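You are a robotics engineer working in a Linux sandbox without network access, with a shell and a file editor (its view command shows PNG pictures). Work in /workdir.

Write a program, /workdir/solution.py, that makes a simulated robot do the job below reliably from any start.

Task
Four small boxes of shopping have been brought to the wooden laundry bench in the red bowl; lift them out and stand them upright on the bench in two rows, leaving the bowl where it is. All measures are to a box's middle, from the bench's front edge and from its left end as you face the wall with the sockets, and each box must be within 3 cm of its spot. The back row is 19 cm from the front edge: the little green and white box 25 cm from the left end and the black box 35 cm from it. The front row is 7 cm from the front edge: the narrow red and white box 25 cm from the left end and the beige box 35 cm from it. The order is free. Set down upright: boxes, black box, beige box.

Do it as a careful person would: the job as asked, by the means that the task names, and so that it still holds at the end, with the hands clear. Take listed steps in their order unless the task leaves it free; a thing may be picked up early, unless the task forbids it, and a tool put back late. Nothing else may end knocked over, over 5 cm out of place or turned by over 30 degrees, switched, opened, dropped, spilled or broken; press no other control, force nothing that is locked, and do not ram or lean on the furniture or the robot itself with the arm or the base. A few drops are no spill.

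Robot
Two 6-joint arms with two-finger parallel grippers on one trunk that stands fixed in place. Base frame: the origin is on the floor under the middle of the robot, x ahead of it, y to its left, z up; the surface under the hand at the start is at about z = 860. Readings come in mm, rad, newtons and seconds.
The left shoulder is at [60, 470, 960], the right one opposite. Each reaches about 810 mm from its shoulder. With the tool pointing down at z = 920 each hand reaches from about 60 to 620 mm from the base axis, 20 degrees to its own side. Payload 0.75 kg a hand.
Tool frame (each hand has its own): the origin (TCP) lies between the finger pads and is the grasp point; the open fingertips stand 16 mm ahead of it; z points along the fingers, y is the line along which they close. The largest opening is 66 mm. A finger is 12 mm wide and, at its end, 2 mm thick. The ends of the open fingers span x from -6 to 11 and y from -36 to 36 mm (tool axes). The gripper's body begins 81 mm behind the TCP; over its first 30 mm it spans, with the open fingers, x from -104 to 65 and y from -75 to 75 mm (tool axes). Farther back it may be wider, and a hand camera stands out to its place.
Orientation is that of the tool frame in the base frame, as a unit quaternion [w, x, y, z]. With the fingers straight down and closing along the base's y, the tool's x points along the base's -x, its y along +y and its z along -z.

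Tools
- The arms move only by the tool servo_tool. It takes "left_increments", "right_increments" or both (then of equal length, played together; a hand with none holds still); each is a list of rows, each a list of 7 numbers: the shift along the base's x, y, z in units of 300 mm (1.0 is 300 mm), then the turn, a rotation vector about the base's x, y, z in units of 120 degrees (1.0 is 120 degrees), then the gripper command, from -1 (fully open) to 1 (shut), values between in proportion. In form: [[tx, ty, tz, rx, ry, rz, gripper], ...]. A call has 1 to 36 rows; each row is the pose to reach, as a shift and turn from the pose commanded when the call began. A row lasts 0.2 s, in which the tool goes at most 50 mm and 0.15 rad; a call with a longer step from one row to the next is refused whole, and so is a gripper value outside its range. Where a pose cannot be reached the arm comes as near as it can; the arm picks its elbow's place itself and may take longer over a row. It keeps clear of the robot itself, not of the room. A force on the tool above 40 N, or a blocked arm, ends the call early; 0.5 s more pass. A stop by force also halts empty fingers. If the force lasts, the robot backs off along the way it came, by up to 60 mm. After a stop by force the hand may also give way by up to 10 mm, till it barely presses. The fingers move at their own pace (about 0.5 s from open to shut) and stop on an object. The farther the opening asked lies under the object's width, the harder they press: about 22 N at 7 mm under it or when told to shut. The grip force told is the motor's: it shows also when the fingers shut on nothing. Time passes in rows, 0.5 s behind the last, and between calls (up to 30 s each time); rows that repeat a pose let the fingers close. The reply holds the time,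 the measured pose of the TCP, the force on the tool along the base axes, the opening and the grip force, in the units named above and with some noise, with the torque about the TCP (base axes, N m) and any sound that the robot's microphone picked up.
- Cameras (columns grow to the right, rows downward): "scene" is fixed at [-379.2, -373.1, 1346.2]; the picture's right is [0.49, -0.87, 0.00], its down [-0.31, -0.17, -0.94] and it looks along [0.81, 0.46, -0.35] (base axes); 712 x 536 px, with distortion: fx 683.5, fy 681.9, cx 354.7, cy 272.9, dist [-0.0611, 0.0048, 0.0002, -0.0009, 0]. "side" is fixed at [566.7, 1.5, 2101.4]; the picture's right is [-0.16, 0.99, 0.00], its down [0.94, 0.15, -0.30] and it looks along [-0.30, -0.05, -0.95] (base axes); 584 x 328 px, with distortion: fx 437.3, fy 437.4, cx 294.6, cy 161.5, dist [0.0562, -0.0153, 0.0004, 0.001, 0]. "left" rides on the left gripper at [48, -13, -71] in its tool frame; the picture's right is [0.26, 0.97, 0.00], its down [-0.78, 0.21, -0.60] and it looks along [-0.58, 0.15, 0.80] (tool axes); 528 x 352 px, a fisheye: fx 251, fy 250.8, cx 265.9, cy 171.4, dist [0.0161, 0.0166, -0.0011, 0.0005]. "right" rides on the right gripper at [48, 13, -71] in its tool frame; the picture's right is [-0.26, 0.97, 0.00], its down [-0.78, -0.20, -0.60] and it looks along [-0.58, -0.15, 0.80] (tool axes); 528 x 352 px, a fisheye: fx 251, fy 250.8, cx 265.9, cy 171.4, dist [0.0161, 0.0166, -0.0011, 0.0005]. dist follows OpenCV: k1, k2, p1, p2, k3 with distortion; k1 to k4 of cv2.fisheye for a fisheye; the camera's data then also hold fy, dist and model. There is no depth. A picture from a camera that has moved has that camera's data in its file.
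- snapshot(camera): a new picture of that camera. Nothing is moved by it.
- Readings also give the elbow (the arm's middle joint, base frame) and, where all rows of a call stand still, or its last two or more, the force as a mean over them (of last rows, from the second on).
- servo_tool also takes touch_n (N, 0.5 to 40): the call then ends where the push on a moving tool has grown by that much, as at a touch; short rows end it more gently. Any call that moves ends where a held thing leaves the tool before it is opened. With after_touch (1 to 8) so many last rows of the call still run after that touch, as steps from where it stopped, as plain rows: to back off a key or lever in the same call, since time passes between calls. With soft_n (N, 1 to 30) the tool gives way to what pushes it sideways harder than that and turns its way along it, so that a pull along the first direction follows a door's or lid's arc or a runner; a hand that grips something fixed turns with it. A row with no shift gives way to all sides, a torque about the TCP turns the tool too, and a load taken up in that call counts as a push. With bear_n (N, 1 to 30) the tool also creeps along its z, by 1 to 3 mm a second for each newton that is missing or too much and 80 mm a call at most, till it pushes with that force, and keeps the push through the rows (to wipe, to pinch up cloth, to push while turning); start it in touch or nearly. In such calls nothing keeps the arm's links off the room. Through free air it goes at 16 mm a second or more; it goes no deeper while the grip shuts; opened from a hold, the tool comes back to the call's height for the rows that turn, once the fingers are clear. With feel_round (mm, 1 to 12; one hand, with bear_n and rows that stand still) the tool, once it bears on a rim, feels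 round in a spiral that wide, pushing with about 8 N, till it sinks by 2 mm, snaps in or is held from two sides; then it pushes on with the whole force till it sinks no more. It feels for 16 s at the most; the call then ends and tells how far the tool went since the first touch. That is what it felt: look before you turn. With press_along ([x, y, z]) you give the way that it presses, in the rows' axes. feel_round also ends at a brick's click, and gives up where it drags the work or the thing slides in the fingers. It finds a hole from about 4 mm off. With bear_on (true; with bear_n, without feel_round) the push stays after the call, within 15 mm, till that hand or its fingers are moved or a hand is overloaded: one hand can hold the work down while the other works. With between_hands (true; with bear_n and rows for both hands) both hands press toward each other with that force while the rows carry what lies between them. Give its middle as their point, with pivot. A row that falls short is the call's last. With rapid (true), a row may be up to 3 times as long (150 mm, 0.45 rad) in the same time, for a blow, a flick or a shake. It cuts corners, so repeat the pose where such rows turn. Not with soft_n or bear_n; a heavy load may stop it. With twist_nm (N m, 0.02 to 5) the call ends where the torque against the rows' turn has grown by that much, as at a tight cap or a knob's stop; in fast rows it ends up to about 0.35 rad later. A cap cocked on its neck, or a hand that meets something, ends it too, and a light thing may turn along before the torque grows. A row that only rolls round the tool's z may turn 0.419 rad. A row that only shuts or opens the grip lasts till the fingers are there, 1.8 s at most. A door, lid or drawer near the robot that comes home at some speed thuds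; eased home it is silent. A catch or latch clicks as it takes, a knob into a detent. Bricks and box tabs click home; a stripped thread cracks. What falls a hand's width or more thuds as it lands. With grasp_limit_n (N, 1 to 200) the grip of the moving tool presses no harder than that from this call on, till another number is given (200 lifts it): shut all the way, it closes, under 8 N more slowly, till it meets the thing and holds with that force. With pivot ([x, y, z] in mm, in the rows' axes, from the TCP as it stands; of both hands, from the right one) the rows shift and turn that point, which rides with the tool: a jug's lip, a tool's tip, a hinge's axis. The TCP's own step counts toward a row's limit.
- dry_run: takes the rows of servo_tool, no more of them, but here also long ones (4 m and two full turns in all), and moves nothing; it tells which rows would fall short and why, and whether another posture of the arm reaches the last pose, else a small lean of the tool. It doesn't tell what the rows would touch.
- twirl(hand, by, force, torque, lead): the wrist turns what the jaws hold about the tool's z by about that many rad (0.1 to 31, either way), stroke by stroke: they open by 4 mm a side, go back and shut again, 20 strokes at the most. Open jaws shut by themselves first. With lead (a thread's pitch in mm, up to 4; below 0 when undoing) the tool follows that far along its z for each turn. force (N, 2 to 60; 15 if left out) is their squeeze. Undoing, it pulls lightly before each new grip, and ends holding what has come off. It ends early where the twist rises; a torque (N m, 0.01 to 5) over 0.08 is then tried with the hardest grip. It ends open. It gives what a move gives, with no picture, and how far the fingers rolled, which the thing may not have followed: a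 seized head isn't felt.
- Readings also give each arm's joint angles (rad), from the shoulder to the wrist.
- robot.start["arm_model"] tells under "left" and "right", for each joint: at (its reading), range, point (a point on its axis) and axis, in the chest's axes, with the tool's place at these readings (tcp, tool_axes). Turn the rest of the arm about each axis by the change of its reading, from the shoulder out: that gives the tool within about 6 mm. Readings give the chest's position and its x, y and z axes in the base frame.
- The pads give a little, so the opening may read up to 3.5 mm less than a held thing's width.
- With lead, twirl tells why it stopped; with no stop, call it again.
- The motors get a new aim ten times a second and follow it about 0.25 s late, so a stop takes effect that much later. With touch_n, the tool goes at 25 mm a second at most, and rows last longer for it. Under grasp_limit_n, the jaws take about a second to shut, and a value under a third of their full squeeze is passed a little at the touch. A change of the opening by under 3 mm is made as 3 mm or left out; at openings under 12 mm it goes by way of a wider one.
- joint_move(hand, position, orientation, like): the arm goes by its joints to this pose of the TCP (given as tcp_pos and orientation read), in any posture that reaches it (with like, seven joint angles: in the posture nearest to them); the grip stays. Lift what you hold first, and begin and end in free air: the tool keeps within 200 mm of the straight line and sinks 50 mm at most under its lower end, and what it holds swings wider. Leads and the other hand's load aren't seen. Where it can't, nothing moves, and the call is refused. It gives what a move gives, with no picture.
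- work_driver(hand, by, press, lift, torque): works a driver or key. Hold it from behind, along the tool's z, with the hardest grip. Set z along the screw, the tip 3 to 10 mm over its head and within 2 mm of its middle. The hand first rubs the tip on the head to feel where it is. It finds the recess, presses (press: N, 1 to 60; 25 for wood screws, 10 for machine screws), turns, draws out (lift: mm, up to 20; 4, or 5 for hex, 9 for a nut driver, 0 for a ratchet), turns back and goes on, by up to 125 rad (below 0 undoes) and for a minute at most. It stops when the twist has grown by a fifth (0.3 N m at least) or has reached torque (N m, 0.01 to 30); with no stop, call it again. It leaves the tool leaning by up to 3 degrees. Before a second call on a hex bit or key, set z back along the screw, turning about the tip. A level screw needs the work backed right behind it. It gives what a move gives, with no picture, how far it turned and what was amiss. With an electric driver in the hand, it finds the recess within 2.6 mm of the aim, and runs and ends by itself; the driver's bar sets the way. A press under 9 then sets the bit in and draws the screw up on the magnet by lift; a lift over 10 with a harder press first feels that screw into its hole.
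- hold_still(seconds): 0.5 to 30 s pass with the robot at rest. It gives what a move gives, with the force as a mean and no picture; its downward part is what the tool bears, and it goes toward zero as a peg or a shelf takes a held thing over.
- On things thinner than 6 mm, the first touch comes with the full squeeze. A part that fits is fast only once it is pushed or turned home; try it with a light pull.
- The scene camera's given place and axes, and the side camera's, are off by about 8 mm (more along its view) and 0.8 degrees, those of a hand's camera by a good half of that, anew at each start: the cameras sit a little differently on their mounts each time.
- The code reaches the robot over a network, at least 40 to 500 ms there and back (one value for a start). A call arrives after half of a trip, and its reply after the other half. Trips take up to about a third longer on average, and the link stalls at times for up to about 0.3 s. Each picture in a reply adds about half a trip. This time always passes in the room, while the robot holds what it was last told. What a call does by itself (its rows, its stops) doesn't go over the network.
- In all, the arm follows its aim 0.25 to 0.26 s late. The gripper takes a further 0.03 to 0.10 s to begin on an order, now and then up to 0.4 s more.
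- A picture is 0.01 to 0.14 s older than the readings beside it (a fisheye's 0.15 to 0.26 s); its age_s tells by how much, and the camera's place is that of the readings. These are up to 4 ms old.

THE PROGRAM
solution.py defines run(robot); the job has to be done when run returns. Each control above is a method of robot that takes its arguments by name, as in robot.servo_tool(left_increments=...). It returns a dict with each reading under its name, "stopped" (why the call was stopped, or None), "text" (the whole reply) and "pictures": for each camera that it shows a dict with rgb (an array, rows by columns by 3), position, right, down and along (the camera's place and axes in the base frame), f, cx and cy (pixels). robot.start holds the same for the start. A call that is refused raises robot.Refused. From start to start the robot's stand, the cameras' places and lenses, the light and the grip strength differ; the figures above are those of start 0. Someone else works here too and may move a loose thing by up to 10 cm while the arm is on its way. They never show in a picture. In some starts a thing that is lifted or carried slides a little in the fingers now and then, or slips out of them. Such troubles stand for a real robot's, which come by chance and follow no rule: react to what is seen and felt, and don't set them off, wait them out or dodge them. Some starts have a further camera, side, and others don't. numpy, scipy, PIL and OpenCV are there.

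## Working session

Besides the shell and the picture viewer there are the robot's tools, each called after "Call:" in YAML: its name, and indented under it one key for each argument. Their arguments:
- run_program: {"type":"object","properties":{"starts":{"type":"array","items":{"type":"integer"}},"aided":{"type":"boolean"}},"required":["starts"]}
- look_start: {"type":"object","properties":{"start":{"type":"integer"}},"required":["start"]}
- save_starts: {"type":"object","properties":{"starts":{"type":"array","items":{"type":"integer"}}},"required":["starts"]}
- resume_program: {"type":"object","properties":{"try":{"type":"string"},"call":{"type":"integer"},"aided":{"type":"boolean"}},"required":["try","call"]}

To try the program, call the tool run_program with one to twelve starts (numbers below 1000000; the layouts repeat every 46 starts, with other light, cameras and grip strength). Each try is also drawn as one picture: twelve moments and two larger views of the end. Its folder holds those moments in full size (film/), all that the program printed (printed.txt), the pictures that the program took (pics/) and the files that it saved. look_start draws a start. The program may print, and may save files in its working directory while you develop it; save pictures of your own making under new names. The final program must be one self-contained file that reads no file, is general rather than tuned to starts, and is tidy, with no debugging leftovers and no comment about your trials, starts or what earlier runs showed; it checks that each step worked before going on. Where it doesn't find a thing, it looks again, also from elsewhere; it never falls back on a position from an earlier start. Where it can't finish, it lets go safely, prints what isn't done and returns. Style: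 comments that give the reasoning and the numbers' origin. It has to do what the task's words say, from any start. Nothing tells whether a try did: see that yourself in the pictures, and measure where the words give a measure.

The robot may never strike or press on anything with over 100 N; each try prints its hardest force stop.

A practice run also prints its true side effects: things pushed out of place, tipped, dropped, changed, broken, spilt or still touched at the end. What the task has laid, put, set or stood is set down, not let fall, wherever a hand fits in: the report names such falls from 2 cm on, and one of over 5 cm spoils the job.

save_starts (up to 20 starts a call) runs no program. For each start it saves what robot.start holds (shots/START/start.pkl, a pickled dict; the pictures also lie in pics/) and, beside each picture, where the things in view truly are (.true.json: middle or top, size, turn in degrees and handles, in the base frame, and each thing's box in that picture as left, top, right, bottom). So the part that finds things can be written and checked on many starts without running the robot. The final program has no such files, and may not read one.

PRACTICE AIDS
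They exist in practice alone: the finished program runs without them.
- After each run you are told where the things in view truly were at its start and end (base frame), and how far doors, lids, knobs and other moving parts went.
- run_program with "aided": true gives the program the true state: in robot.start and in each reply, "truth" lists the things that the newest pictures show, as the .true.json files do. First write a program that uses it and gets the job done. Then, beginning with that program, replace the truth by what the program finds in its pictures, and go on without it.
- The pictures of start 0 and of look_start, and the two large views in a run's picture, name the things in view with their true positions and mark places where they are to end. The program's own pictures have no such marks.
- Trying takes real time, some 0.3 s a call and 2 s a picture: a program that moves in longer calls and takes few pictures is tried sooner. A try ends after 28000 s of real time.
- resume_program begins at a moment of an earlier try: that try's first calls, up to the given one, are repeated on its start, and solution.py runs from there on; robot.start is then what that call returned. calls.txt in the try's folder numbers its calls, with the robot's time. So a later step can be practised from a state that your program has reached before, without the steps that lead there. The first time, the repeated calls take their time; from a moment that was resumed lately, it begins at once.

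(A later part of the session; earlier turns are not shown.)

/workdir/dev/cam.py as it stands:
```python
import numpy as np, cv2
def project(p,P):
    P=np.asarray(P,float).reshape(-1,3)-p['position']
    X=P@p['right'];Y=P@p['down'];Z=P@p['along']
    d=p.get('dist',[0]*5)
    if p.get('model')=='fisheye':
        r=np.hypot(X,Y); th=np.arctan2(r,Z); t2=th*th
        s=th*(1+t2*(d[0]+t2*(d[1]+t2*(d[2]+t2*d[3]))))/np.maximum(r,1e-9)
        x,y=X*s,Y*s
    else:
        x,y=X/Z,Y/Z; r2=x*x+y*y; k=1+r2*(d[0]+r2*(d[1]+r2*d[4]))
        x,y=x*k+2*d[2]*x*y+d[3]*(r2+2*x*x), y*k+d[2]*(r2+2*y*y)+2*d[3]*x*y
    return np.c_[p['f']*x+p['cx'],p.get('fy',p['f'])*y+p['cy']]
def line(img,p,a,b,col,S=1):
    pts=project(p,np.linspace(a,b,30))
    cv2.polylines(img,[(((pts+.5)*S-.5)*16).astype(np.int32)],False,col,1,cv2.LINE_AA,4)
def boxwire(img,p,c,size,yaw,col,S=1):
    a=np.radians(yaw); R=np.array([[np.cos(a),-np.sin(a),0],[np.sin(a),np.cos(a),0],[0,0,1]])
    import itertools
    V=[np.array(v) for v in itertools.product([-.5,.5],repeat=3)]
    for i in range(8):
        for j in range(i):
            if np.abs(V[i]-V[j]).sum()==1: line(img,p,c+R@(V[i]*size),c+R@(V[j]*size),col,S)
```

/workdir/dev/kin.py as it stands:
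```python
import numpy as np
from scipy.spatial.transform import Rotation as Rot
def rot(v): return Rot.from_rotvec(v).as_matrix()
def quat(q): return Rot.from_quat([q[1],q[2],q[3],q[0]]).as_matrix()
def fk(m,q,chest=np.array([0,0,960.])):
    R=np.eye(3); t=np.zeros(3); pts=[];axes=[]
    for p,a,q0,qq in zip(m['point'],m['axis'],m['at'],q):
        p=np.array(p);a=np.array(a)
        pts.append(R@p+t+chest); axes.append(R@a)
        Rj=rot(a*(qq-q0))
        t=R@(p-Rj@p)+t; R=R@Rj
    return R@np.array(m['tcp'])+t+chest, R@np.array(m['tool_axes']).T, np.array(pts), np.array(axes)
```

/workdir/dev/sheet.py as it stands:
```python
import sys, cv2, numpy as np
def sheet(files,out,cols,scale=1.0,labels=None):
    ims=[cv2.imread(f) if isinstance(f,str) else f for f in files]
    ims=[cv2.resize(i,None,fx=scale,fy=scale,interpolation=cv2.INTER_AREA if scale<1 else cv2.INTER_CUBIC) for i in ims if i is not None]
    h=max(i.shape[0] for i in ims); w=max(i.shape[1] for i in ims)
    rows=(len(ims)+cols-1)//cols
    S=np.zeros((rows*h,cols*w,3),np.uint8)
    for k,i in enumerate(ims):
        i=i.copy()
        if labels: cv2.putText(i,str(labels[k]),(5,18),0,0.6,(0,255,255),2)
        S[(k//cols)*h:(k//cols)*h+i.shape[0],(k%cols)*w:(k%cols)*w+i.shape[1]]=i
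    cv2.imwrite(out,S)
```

View /workdir/view/a.png

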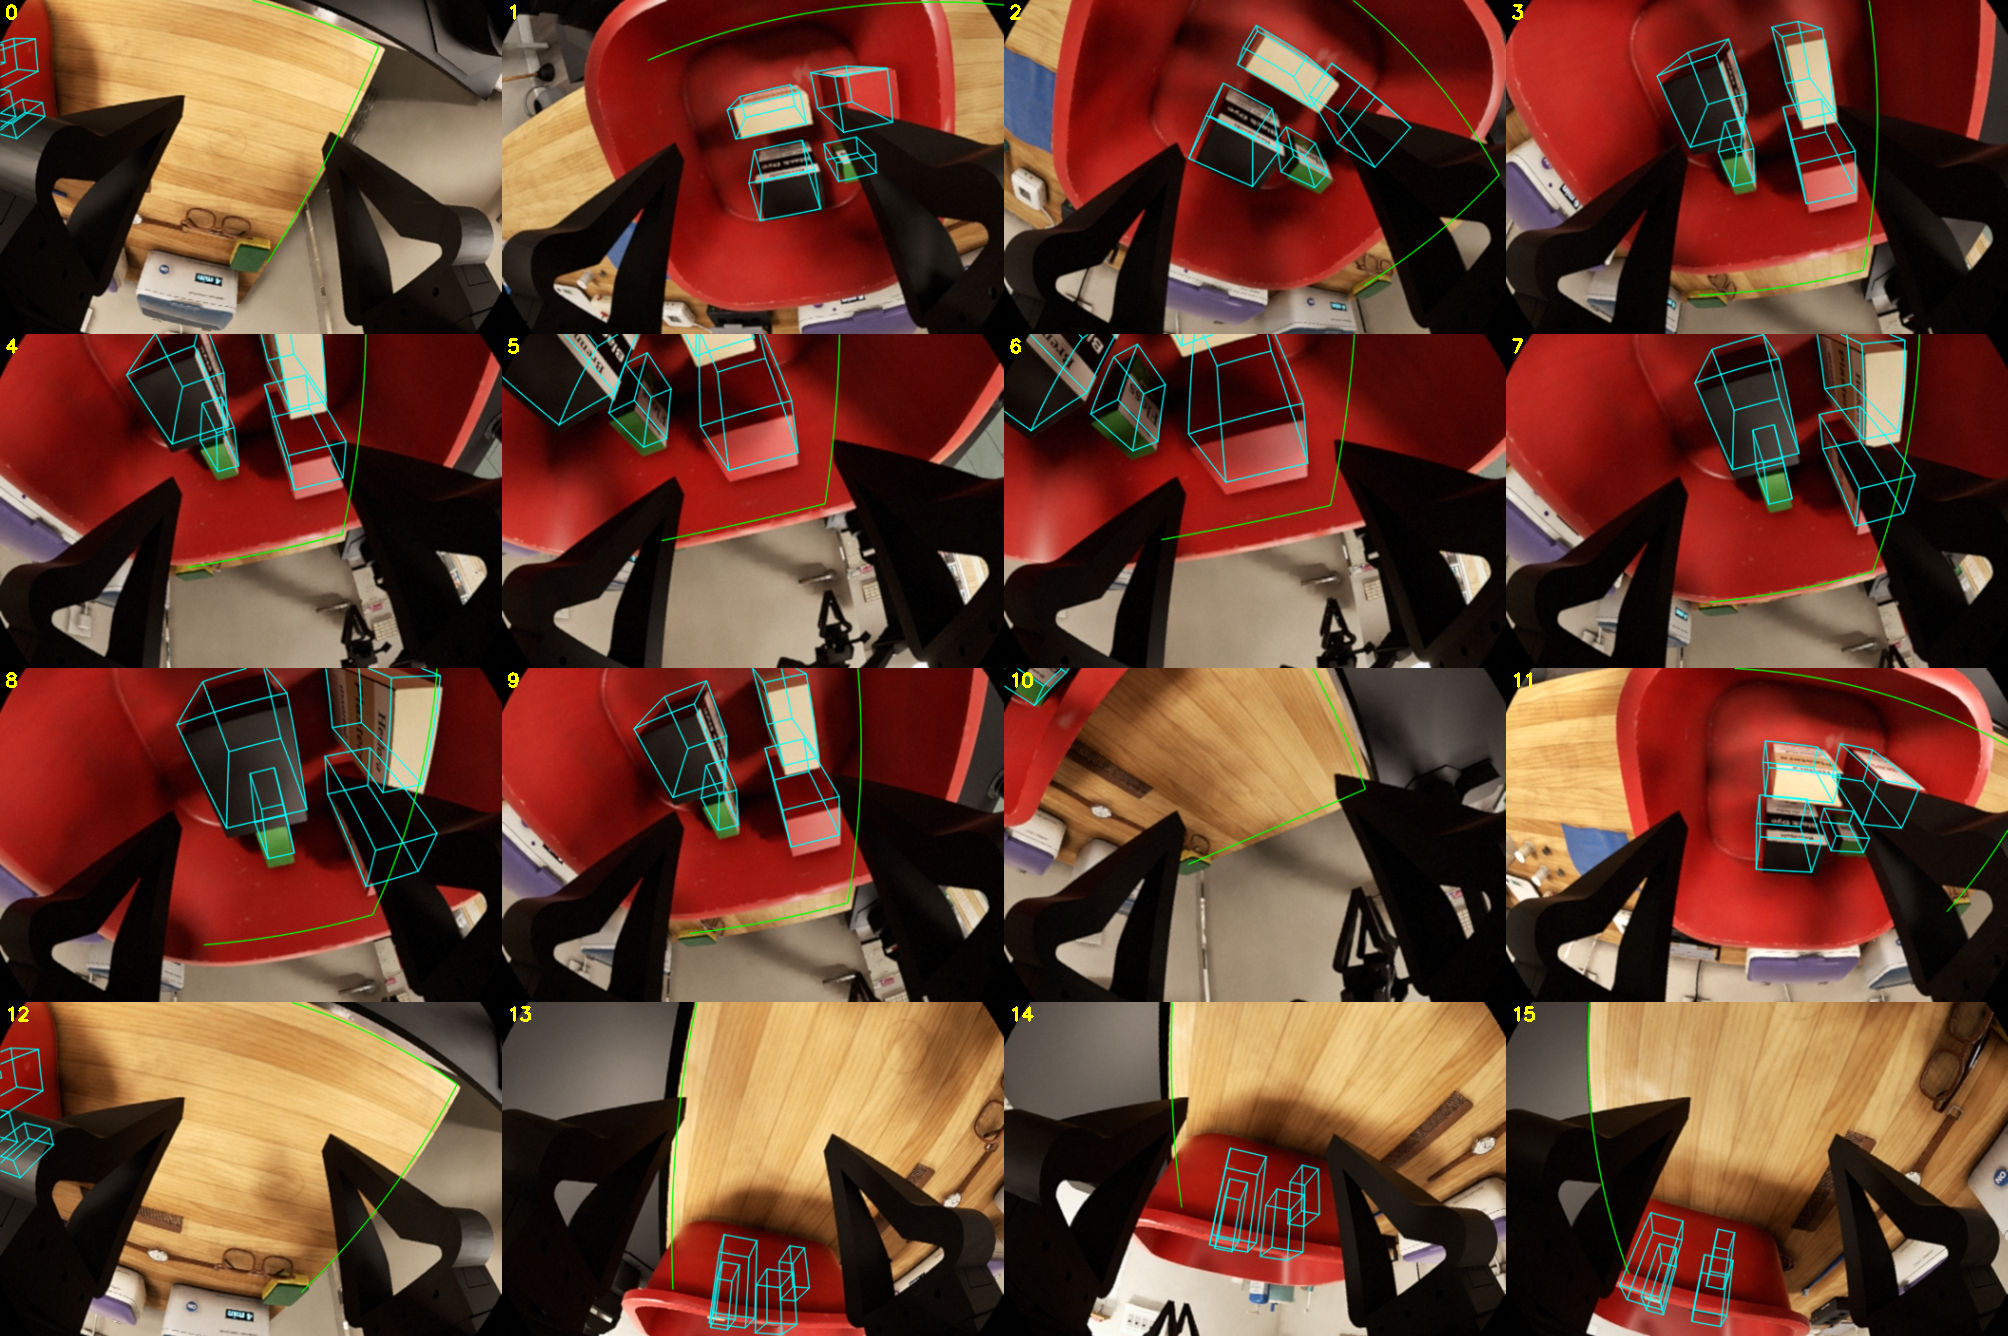

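```bash
cd /workdir; cat > dev/topview.py <<'E'
import sys,pickle
sys.path.insert(0,'/workdir/dev')
from sheet import *
from cam import *
def top(p,z,c,half=230,step=1):
    xs=np.arange(c[0]+half,c[0]-half,-step); ys=np.arange(c[1]+half,c[1]-half,-step)
    X,Y=np.meshgrid(xs,ys,indexing='ij')
    uv=project(p,np.c_[X.ravel(),Y.ravel(),np.full(X.size,z)]).astype(np.float32).reshape(*X.shape,2)
    return cv2.remap(p['rgb'][...,::-1].copy(),uv[...,0],uv[...,1],cv2.INTER_CUBIC)
def rr(hx,hy,r):
    o=[]
    for k,(sx,sy) in enumerate([(1,1),(-1,1),(-1,-1),(1,-1)]):
        a=np.linspace(0,np.pi/2,12)+k*np.pi/2
        o.append(np.c_[sx*(hx-r)+r*np.cos(a),sy*(hy-r)+r*np.sin(a)])
    return np.vstack(o)
if __name__=='__main__':
    log=pickle.load(open('runs/003_start0/log.pkl','rb'))
    P=[p for r in log[1:] for p in r['pictures'].values()]
    S=lambda s:pickle.load(open(f'shots/{s}/start.pkl','rb'))['pictures']['scene']
    out=[]
    for z,shapes in ((1005,[(180,160,80),(162,142,62)]),(864,[(130,110,50)])):
      for p,c in ((S(1),(360,-150)),(S(11),(360,-200)),(P[1],(360,-250)),(P[11],(360,-250))):
        im=top(p,z,c); im=(255*(im/255.)**0.7).astype(np.uint8)
        for s in shapes: cv2.polylines(im,[(230-rr(*s)[:,::-1]).astype(np.int32)],True,(0,255,0),1)
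        out.append(im)
    sheet(out,'view/a.png',4,1)
E
python3 dev/topview.py
```

```text
(no output)
```

View /workdir/view/a.png

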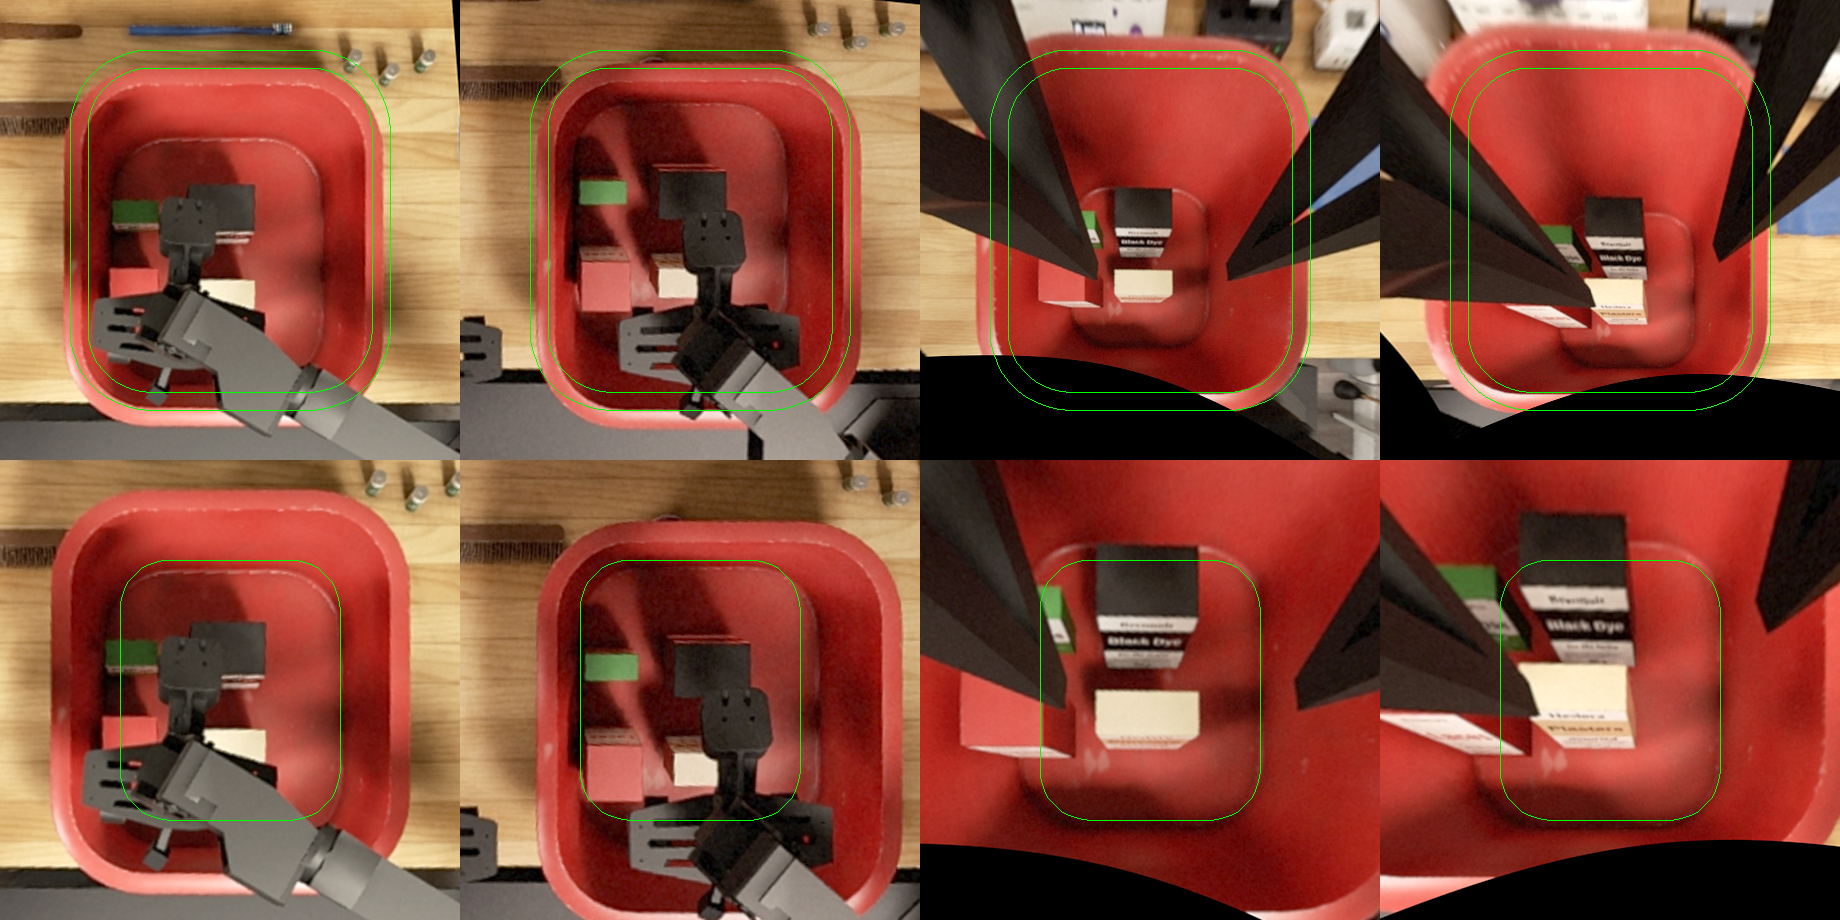

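```bash
cd /workdir; cat > dev/tips.py <<'E'
import sys,pickle
sys.path.insert(0,'/workdir/dev')
from sheet import *
from cam import *
from kin import *
out=[]
for h in ('left','right'):
  for s in (1,2,4):
    d=pickle.load(open(f'shots/{s}/start.pkl','rb')); p=d['pictures'][h]
    R=quat(d[h+'_orientation']); t=np.array(d[h+'_tcp_pos'])
    print(h,s,((p['position']-t)@R).round(1),(p['along']@R).round(3),(p['right']@R).round(3))
    S=2
    im=cv2.resize(p['rgb'][...,::-1],None,fx=S,fy=S,interpolation=cv2.INTER_CUBIC); im=(255*(im/255.)**0.55).astype(np.uint8)
    for sg in(1,-1):
        line(im,p,t+R@[-6,33*sg,16],t+R@[11,33*sg,16],(0,255,0),S)
        line(im,p,t+R@[0,33*sg,16],t+R@[0,33*sg,-40],(255,255,0),S)
    out.append(im[140:,100:960])
sheet(out,'view/a.png',3,0.75)
E
python3 dev/tips.py
```

```text
left 1 [ 48.5 -12.3 -71.1] [-0.577  0.152  0.803] [ 0.255  0.967 -0.   ]
left 2 [ 47.8 -13.  -70.1] [-0.576  0.153  0.803] [0.257 0.967 0.   ]
left 4 [ 47.6 -12.8 -71.1] [-0.577  0.153  0.802] [0.257 0.966 0.   ]
right 1 [ 47.1  13.  -71.9] [-0.577 -0.153  0.802] [-0.258  0.966 -0.002]
right 2 [ 48.   13.9 -71.5] [-0.577 -0.153  0.803] [-0.256  0.967  0.001]
right 4 [ 49.1  12.2 -71.3] [-0.576 -0.153  0.803] [-0.257  0.967  0.   ]
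```

View /workdir/view/a.png

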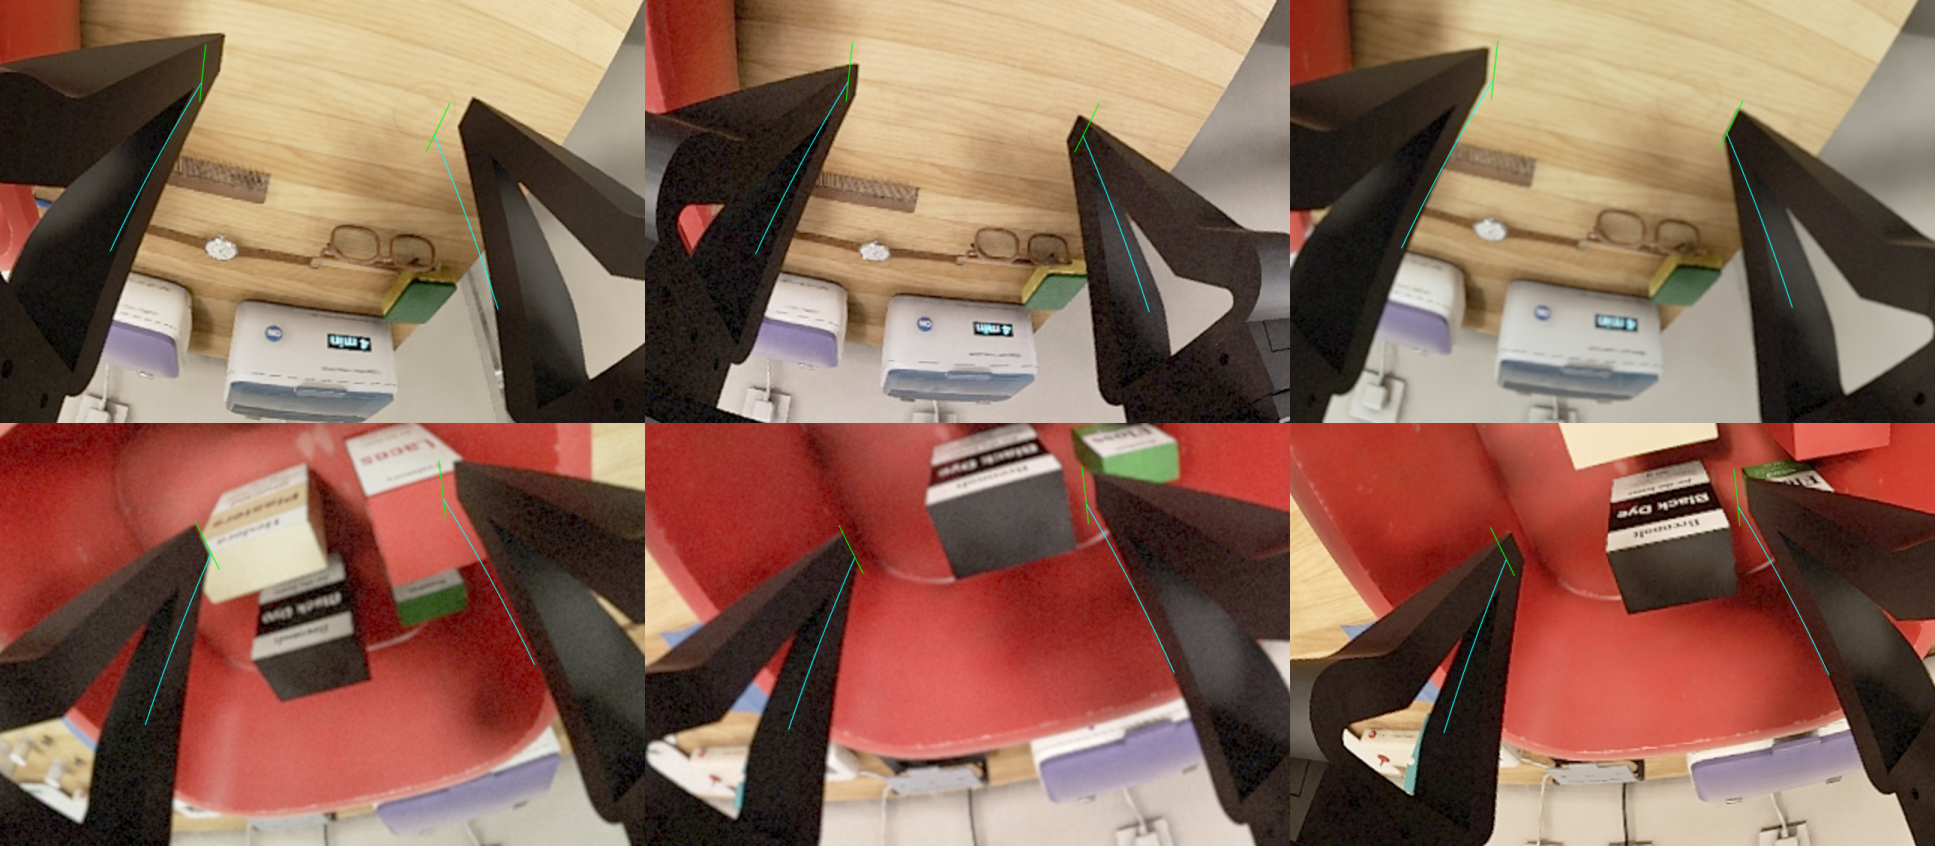

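```bash
cd /workdir; cat >> dev/kin.py <<'E'
DOWN=np.diag([-1.,1,-1])
def ori(yaw,lean): return rot([0,0,np.radians(yaw)])@rot([0,-np.radians(lean),0])@DOWN
L1=np.hypot(59.55,300);A1=np.arctan2(59.55,300);L2=300;L3=199.75
def ik(h,p,R):
    s=1 if h=='right' else -1
    w=np.asarray(p)-L3*R[:,2]-[60,-470*s,960]
    az=np.arctan2(w[1],w[0]); r=np.hypot(w[0],w[1]); D=np.linalg.norm(w)
    b=np.arccos(np.clip((L1**2+D**2-L2**2)/(2*L1*D),-1,1)); e=np.arccos(np.clip((D**2-L1**2-L2**2)/(2*L1*L2),-1,1))
    q1=np.arctan2(r,w[2])-b-A1; q3=e+A1
    M=(rot([0,0,az])@rot([0,q1+q3,0])).T@R
    q5=np.arccos(M[2,2]); q4=np.arctan2(M[1,2],M[0,2]); q6=np.arctan2(M[2,1],-M[2,0])
    return np.array([s*az,q1,0,q3,s*q4,q5,s*q6])
E
python3 - <<'E'
import sys,pickle
sys.path.insert(0,'dev')
from kin import *
np.set_printoptions(precision=3,suppress=True,linewidth=200)
log=pickle.load(open('runs/003_start0/log.pkl','rb'))
C=[('left',[270,180,1080],ori(0,0)),('right',[300,-250,1100],ori(0,-15)),('right',[330,-270,1080],ori(45,0)),('right',[360,-260,1070],ori(90,0)),('right',[360,-260,1070],ori(90,20)),('right',[315,-195,1040],ori(90,30)),('right',[315,-177,1010],ori(90,30)),('right',[405,-260,1040],ori(90,10)),('right',[405,-252,1000],ori(90,10)),('right',[350,-260,1080],ori(90,10)),('right',[270,-20,1080],ori(70,25)),('right',[270,-300,1100],ori(20,0)),('left',[280,100,1000],ori(0,0)),('left',[280,100,1000],ori(-90,0)),('left',[300,50,1000],ori(-90,20)),('left',[400,100,1000],ori(-90,0))]
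prev={h:np.array(log[0][h+'_joint angles']) for h in('left','right')}
for k,(h,p,R) in enumerate(C):
    r=log[1+2*k]; pic=log[2+2*k]['pictures'][h]
    q=np.array(r[h+'_joint angles']); Rm=quat(r[h+'_orientation'])
    I=[0,1,3,4,5,6]
    print(h[0],'dq',(q-prev[h])[I].round(2),'lag',((ik(h,p,R)-q)[I]*1000).round(),'cam',((pic['position']-r[h+'_tcp_pos'])@Rm).round(1),'fk',(fk(log[0]['arm_model'][h],q)[0]-r[h+'_tcp_pos']).round(1))
    prev[h]=q
E
```

```text
l dq [-0.13 -0.44  0.56  0.   -0.12 -0.13] lag [ -2. -24.  26.  -2. -20.  -4.] cam [ 48.6 -12.6 -71.1] fk [-0.3 -0.2 -0. ]
r dq [-0.01  0.06  0.    0.16  0.11  0.02] lag [-3. 12.  5.  6.  3.  0.] cam [ 47.8  13.  -71.3] fk [-0.3 -0.2 -0.2]
r dq [-0.02 -0.07  0.16 -0.14 -0.25 -0.84] lag [ 10. -21.   9. -14. -11.   9.] cam [ 47.2  12.7 -71.2] fk [ 0.3 -0.4 -0.5]
r dq [-0.02  0.08 -0.07  0.   -0.01 -0.81] lag [  5.   4.  -2. -16. -17.   3.] cam [ 47.5  12.3 -71.4] fk [-0.2 -0.   0. ]
r dq [-0.17 -0.08  0.16  0.31 -0.19 -0.2 ] lag [  6. -29.  15.  -9. -29.   1.] cam [ 47.4  12.  -71.1] fk [-0.3  0.  -0.3]
r dq [ 0.15 -0.07  0.22  0.16 -0.28  0.03] lag [ 16. -17.   5. -13. -29.  15.] cam [ 47.5  12.3 -71. ] fk [ 0.1 -0.2  0.1]
r dq [ 0.05  0.03  0.04  0.02 -0.11 -0.01] lag [ 16.   7.   5. -16. -26.  17.] cam [ 47.4  12.1 -71.3] fk [ 0.1 -0.1 -0.3]
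r dq [-0.17  0.2  -0.4  -0.33  0.41  0.01] lag [ 11.  -2.  -5. -19. -12.  12.] cam [ 47.6  12.1 -71.5] fk [ 0.4  0.1 -0.3]
r dq [ 0.01  0.02  0.08  0.   -0.11 -0.  ] lag [ 15.   2.  15. -17. -28.  14.] cam [ 47.7  12.1 -71.2] fk [ 0.2 -0.6  0.3]
r dq [ 0.06 -0.16 -0.03 -0.01  0.21  0.09] lag [ 15. -33.   7. -20. -20.  15.] cam [ 47.4  12.3 -71.2] fk [-0.2  0.2 -0.2]
r dq [ 0.58  0.21 -0.24 -0.1  -0.35  0.91] lag [  9.   8. -15. -20.  -6.  20.] cam [ 47.3  12.5 -71.2] fk [-0.2  0.4 -0.3]
r dq [-0.43 -0.45  0.38 -0.06  0.49  0.46] lag [  4. -15.  10. -10.  -5.   6.] cam [ 47.3  13.2 -71.3] fk [ 0.2 -0.  -0.3]
l dq [ 0.09  0.21 -0.04  0.   -0.19  0.09] lag [ -3.  21.  -7.  -3. -13.  -4.] cam [ 48.4 -12.8 -71.2] fk [-0.3 -0.2 -0.3]
l dq [-0.01  0.02 -0.02  0.02  0.02 -1.59] lag [  9.   3.  14. -21. -34.  12.] cam [ 48.1 -12.9 -71.2] fk [-0.1 -0.6 -0.4]
l dq [-0.06  0.    0.04  0.22 -0.31 -0.13] lag [ 10.  -8.  32. -21. -48.  16.] cam [ 47.9 -13.  -71.1] fk [-0.3 -0.3 -0.2]
l dq [-0.14  0.3  -0.51 -0.21  0.5  -0.06] lag [  2. -20.  58. -23. -61.  -3.] cam [ 48.2 -13.1 -71. ] fk [-0.2 -0.4  0.7]
```

```bash
cd /workdir; python3 - <<'E'
import sys,pickle
sys.path.insert(0,'dev')
from topview import *
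S=lambda s,c:pickle.load(open(f'shots/{s}/start.pkl','rb'))['pictures'][c]
out=[]
for s,c,z in((0,'side',860),(24,'scene',860),(2,'scene',860),(21,'side',860),(0,'side',1050),(24,'scene',1050)):
    im=top(S(s,c),z,(250,100),600,2); im=(255*(im/255.)**0.7).astype(np.uint8)
    for v in range(-400,800,200):
        cv2.line(im,(0,(850-v)//2),(600,(850-v)//2),(0,255,0),1); cv2.putText(im,f'x{v}',(0,(850-v)//2),0,.4,(0,255,255))
        cv2.line(im,((700-v)//2,0),((700-v)//2,600),(0,255,0),1); cv2.putText(im,f'y{v}',((700-v)//2,12),0,.4,(0,255,255))
    out.append(im)
sheet(out,'view/a.png',3,0.9)
E
```

```text
(no output)
```

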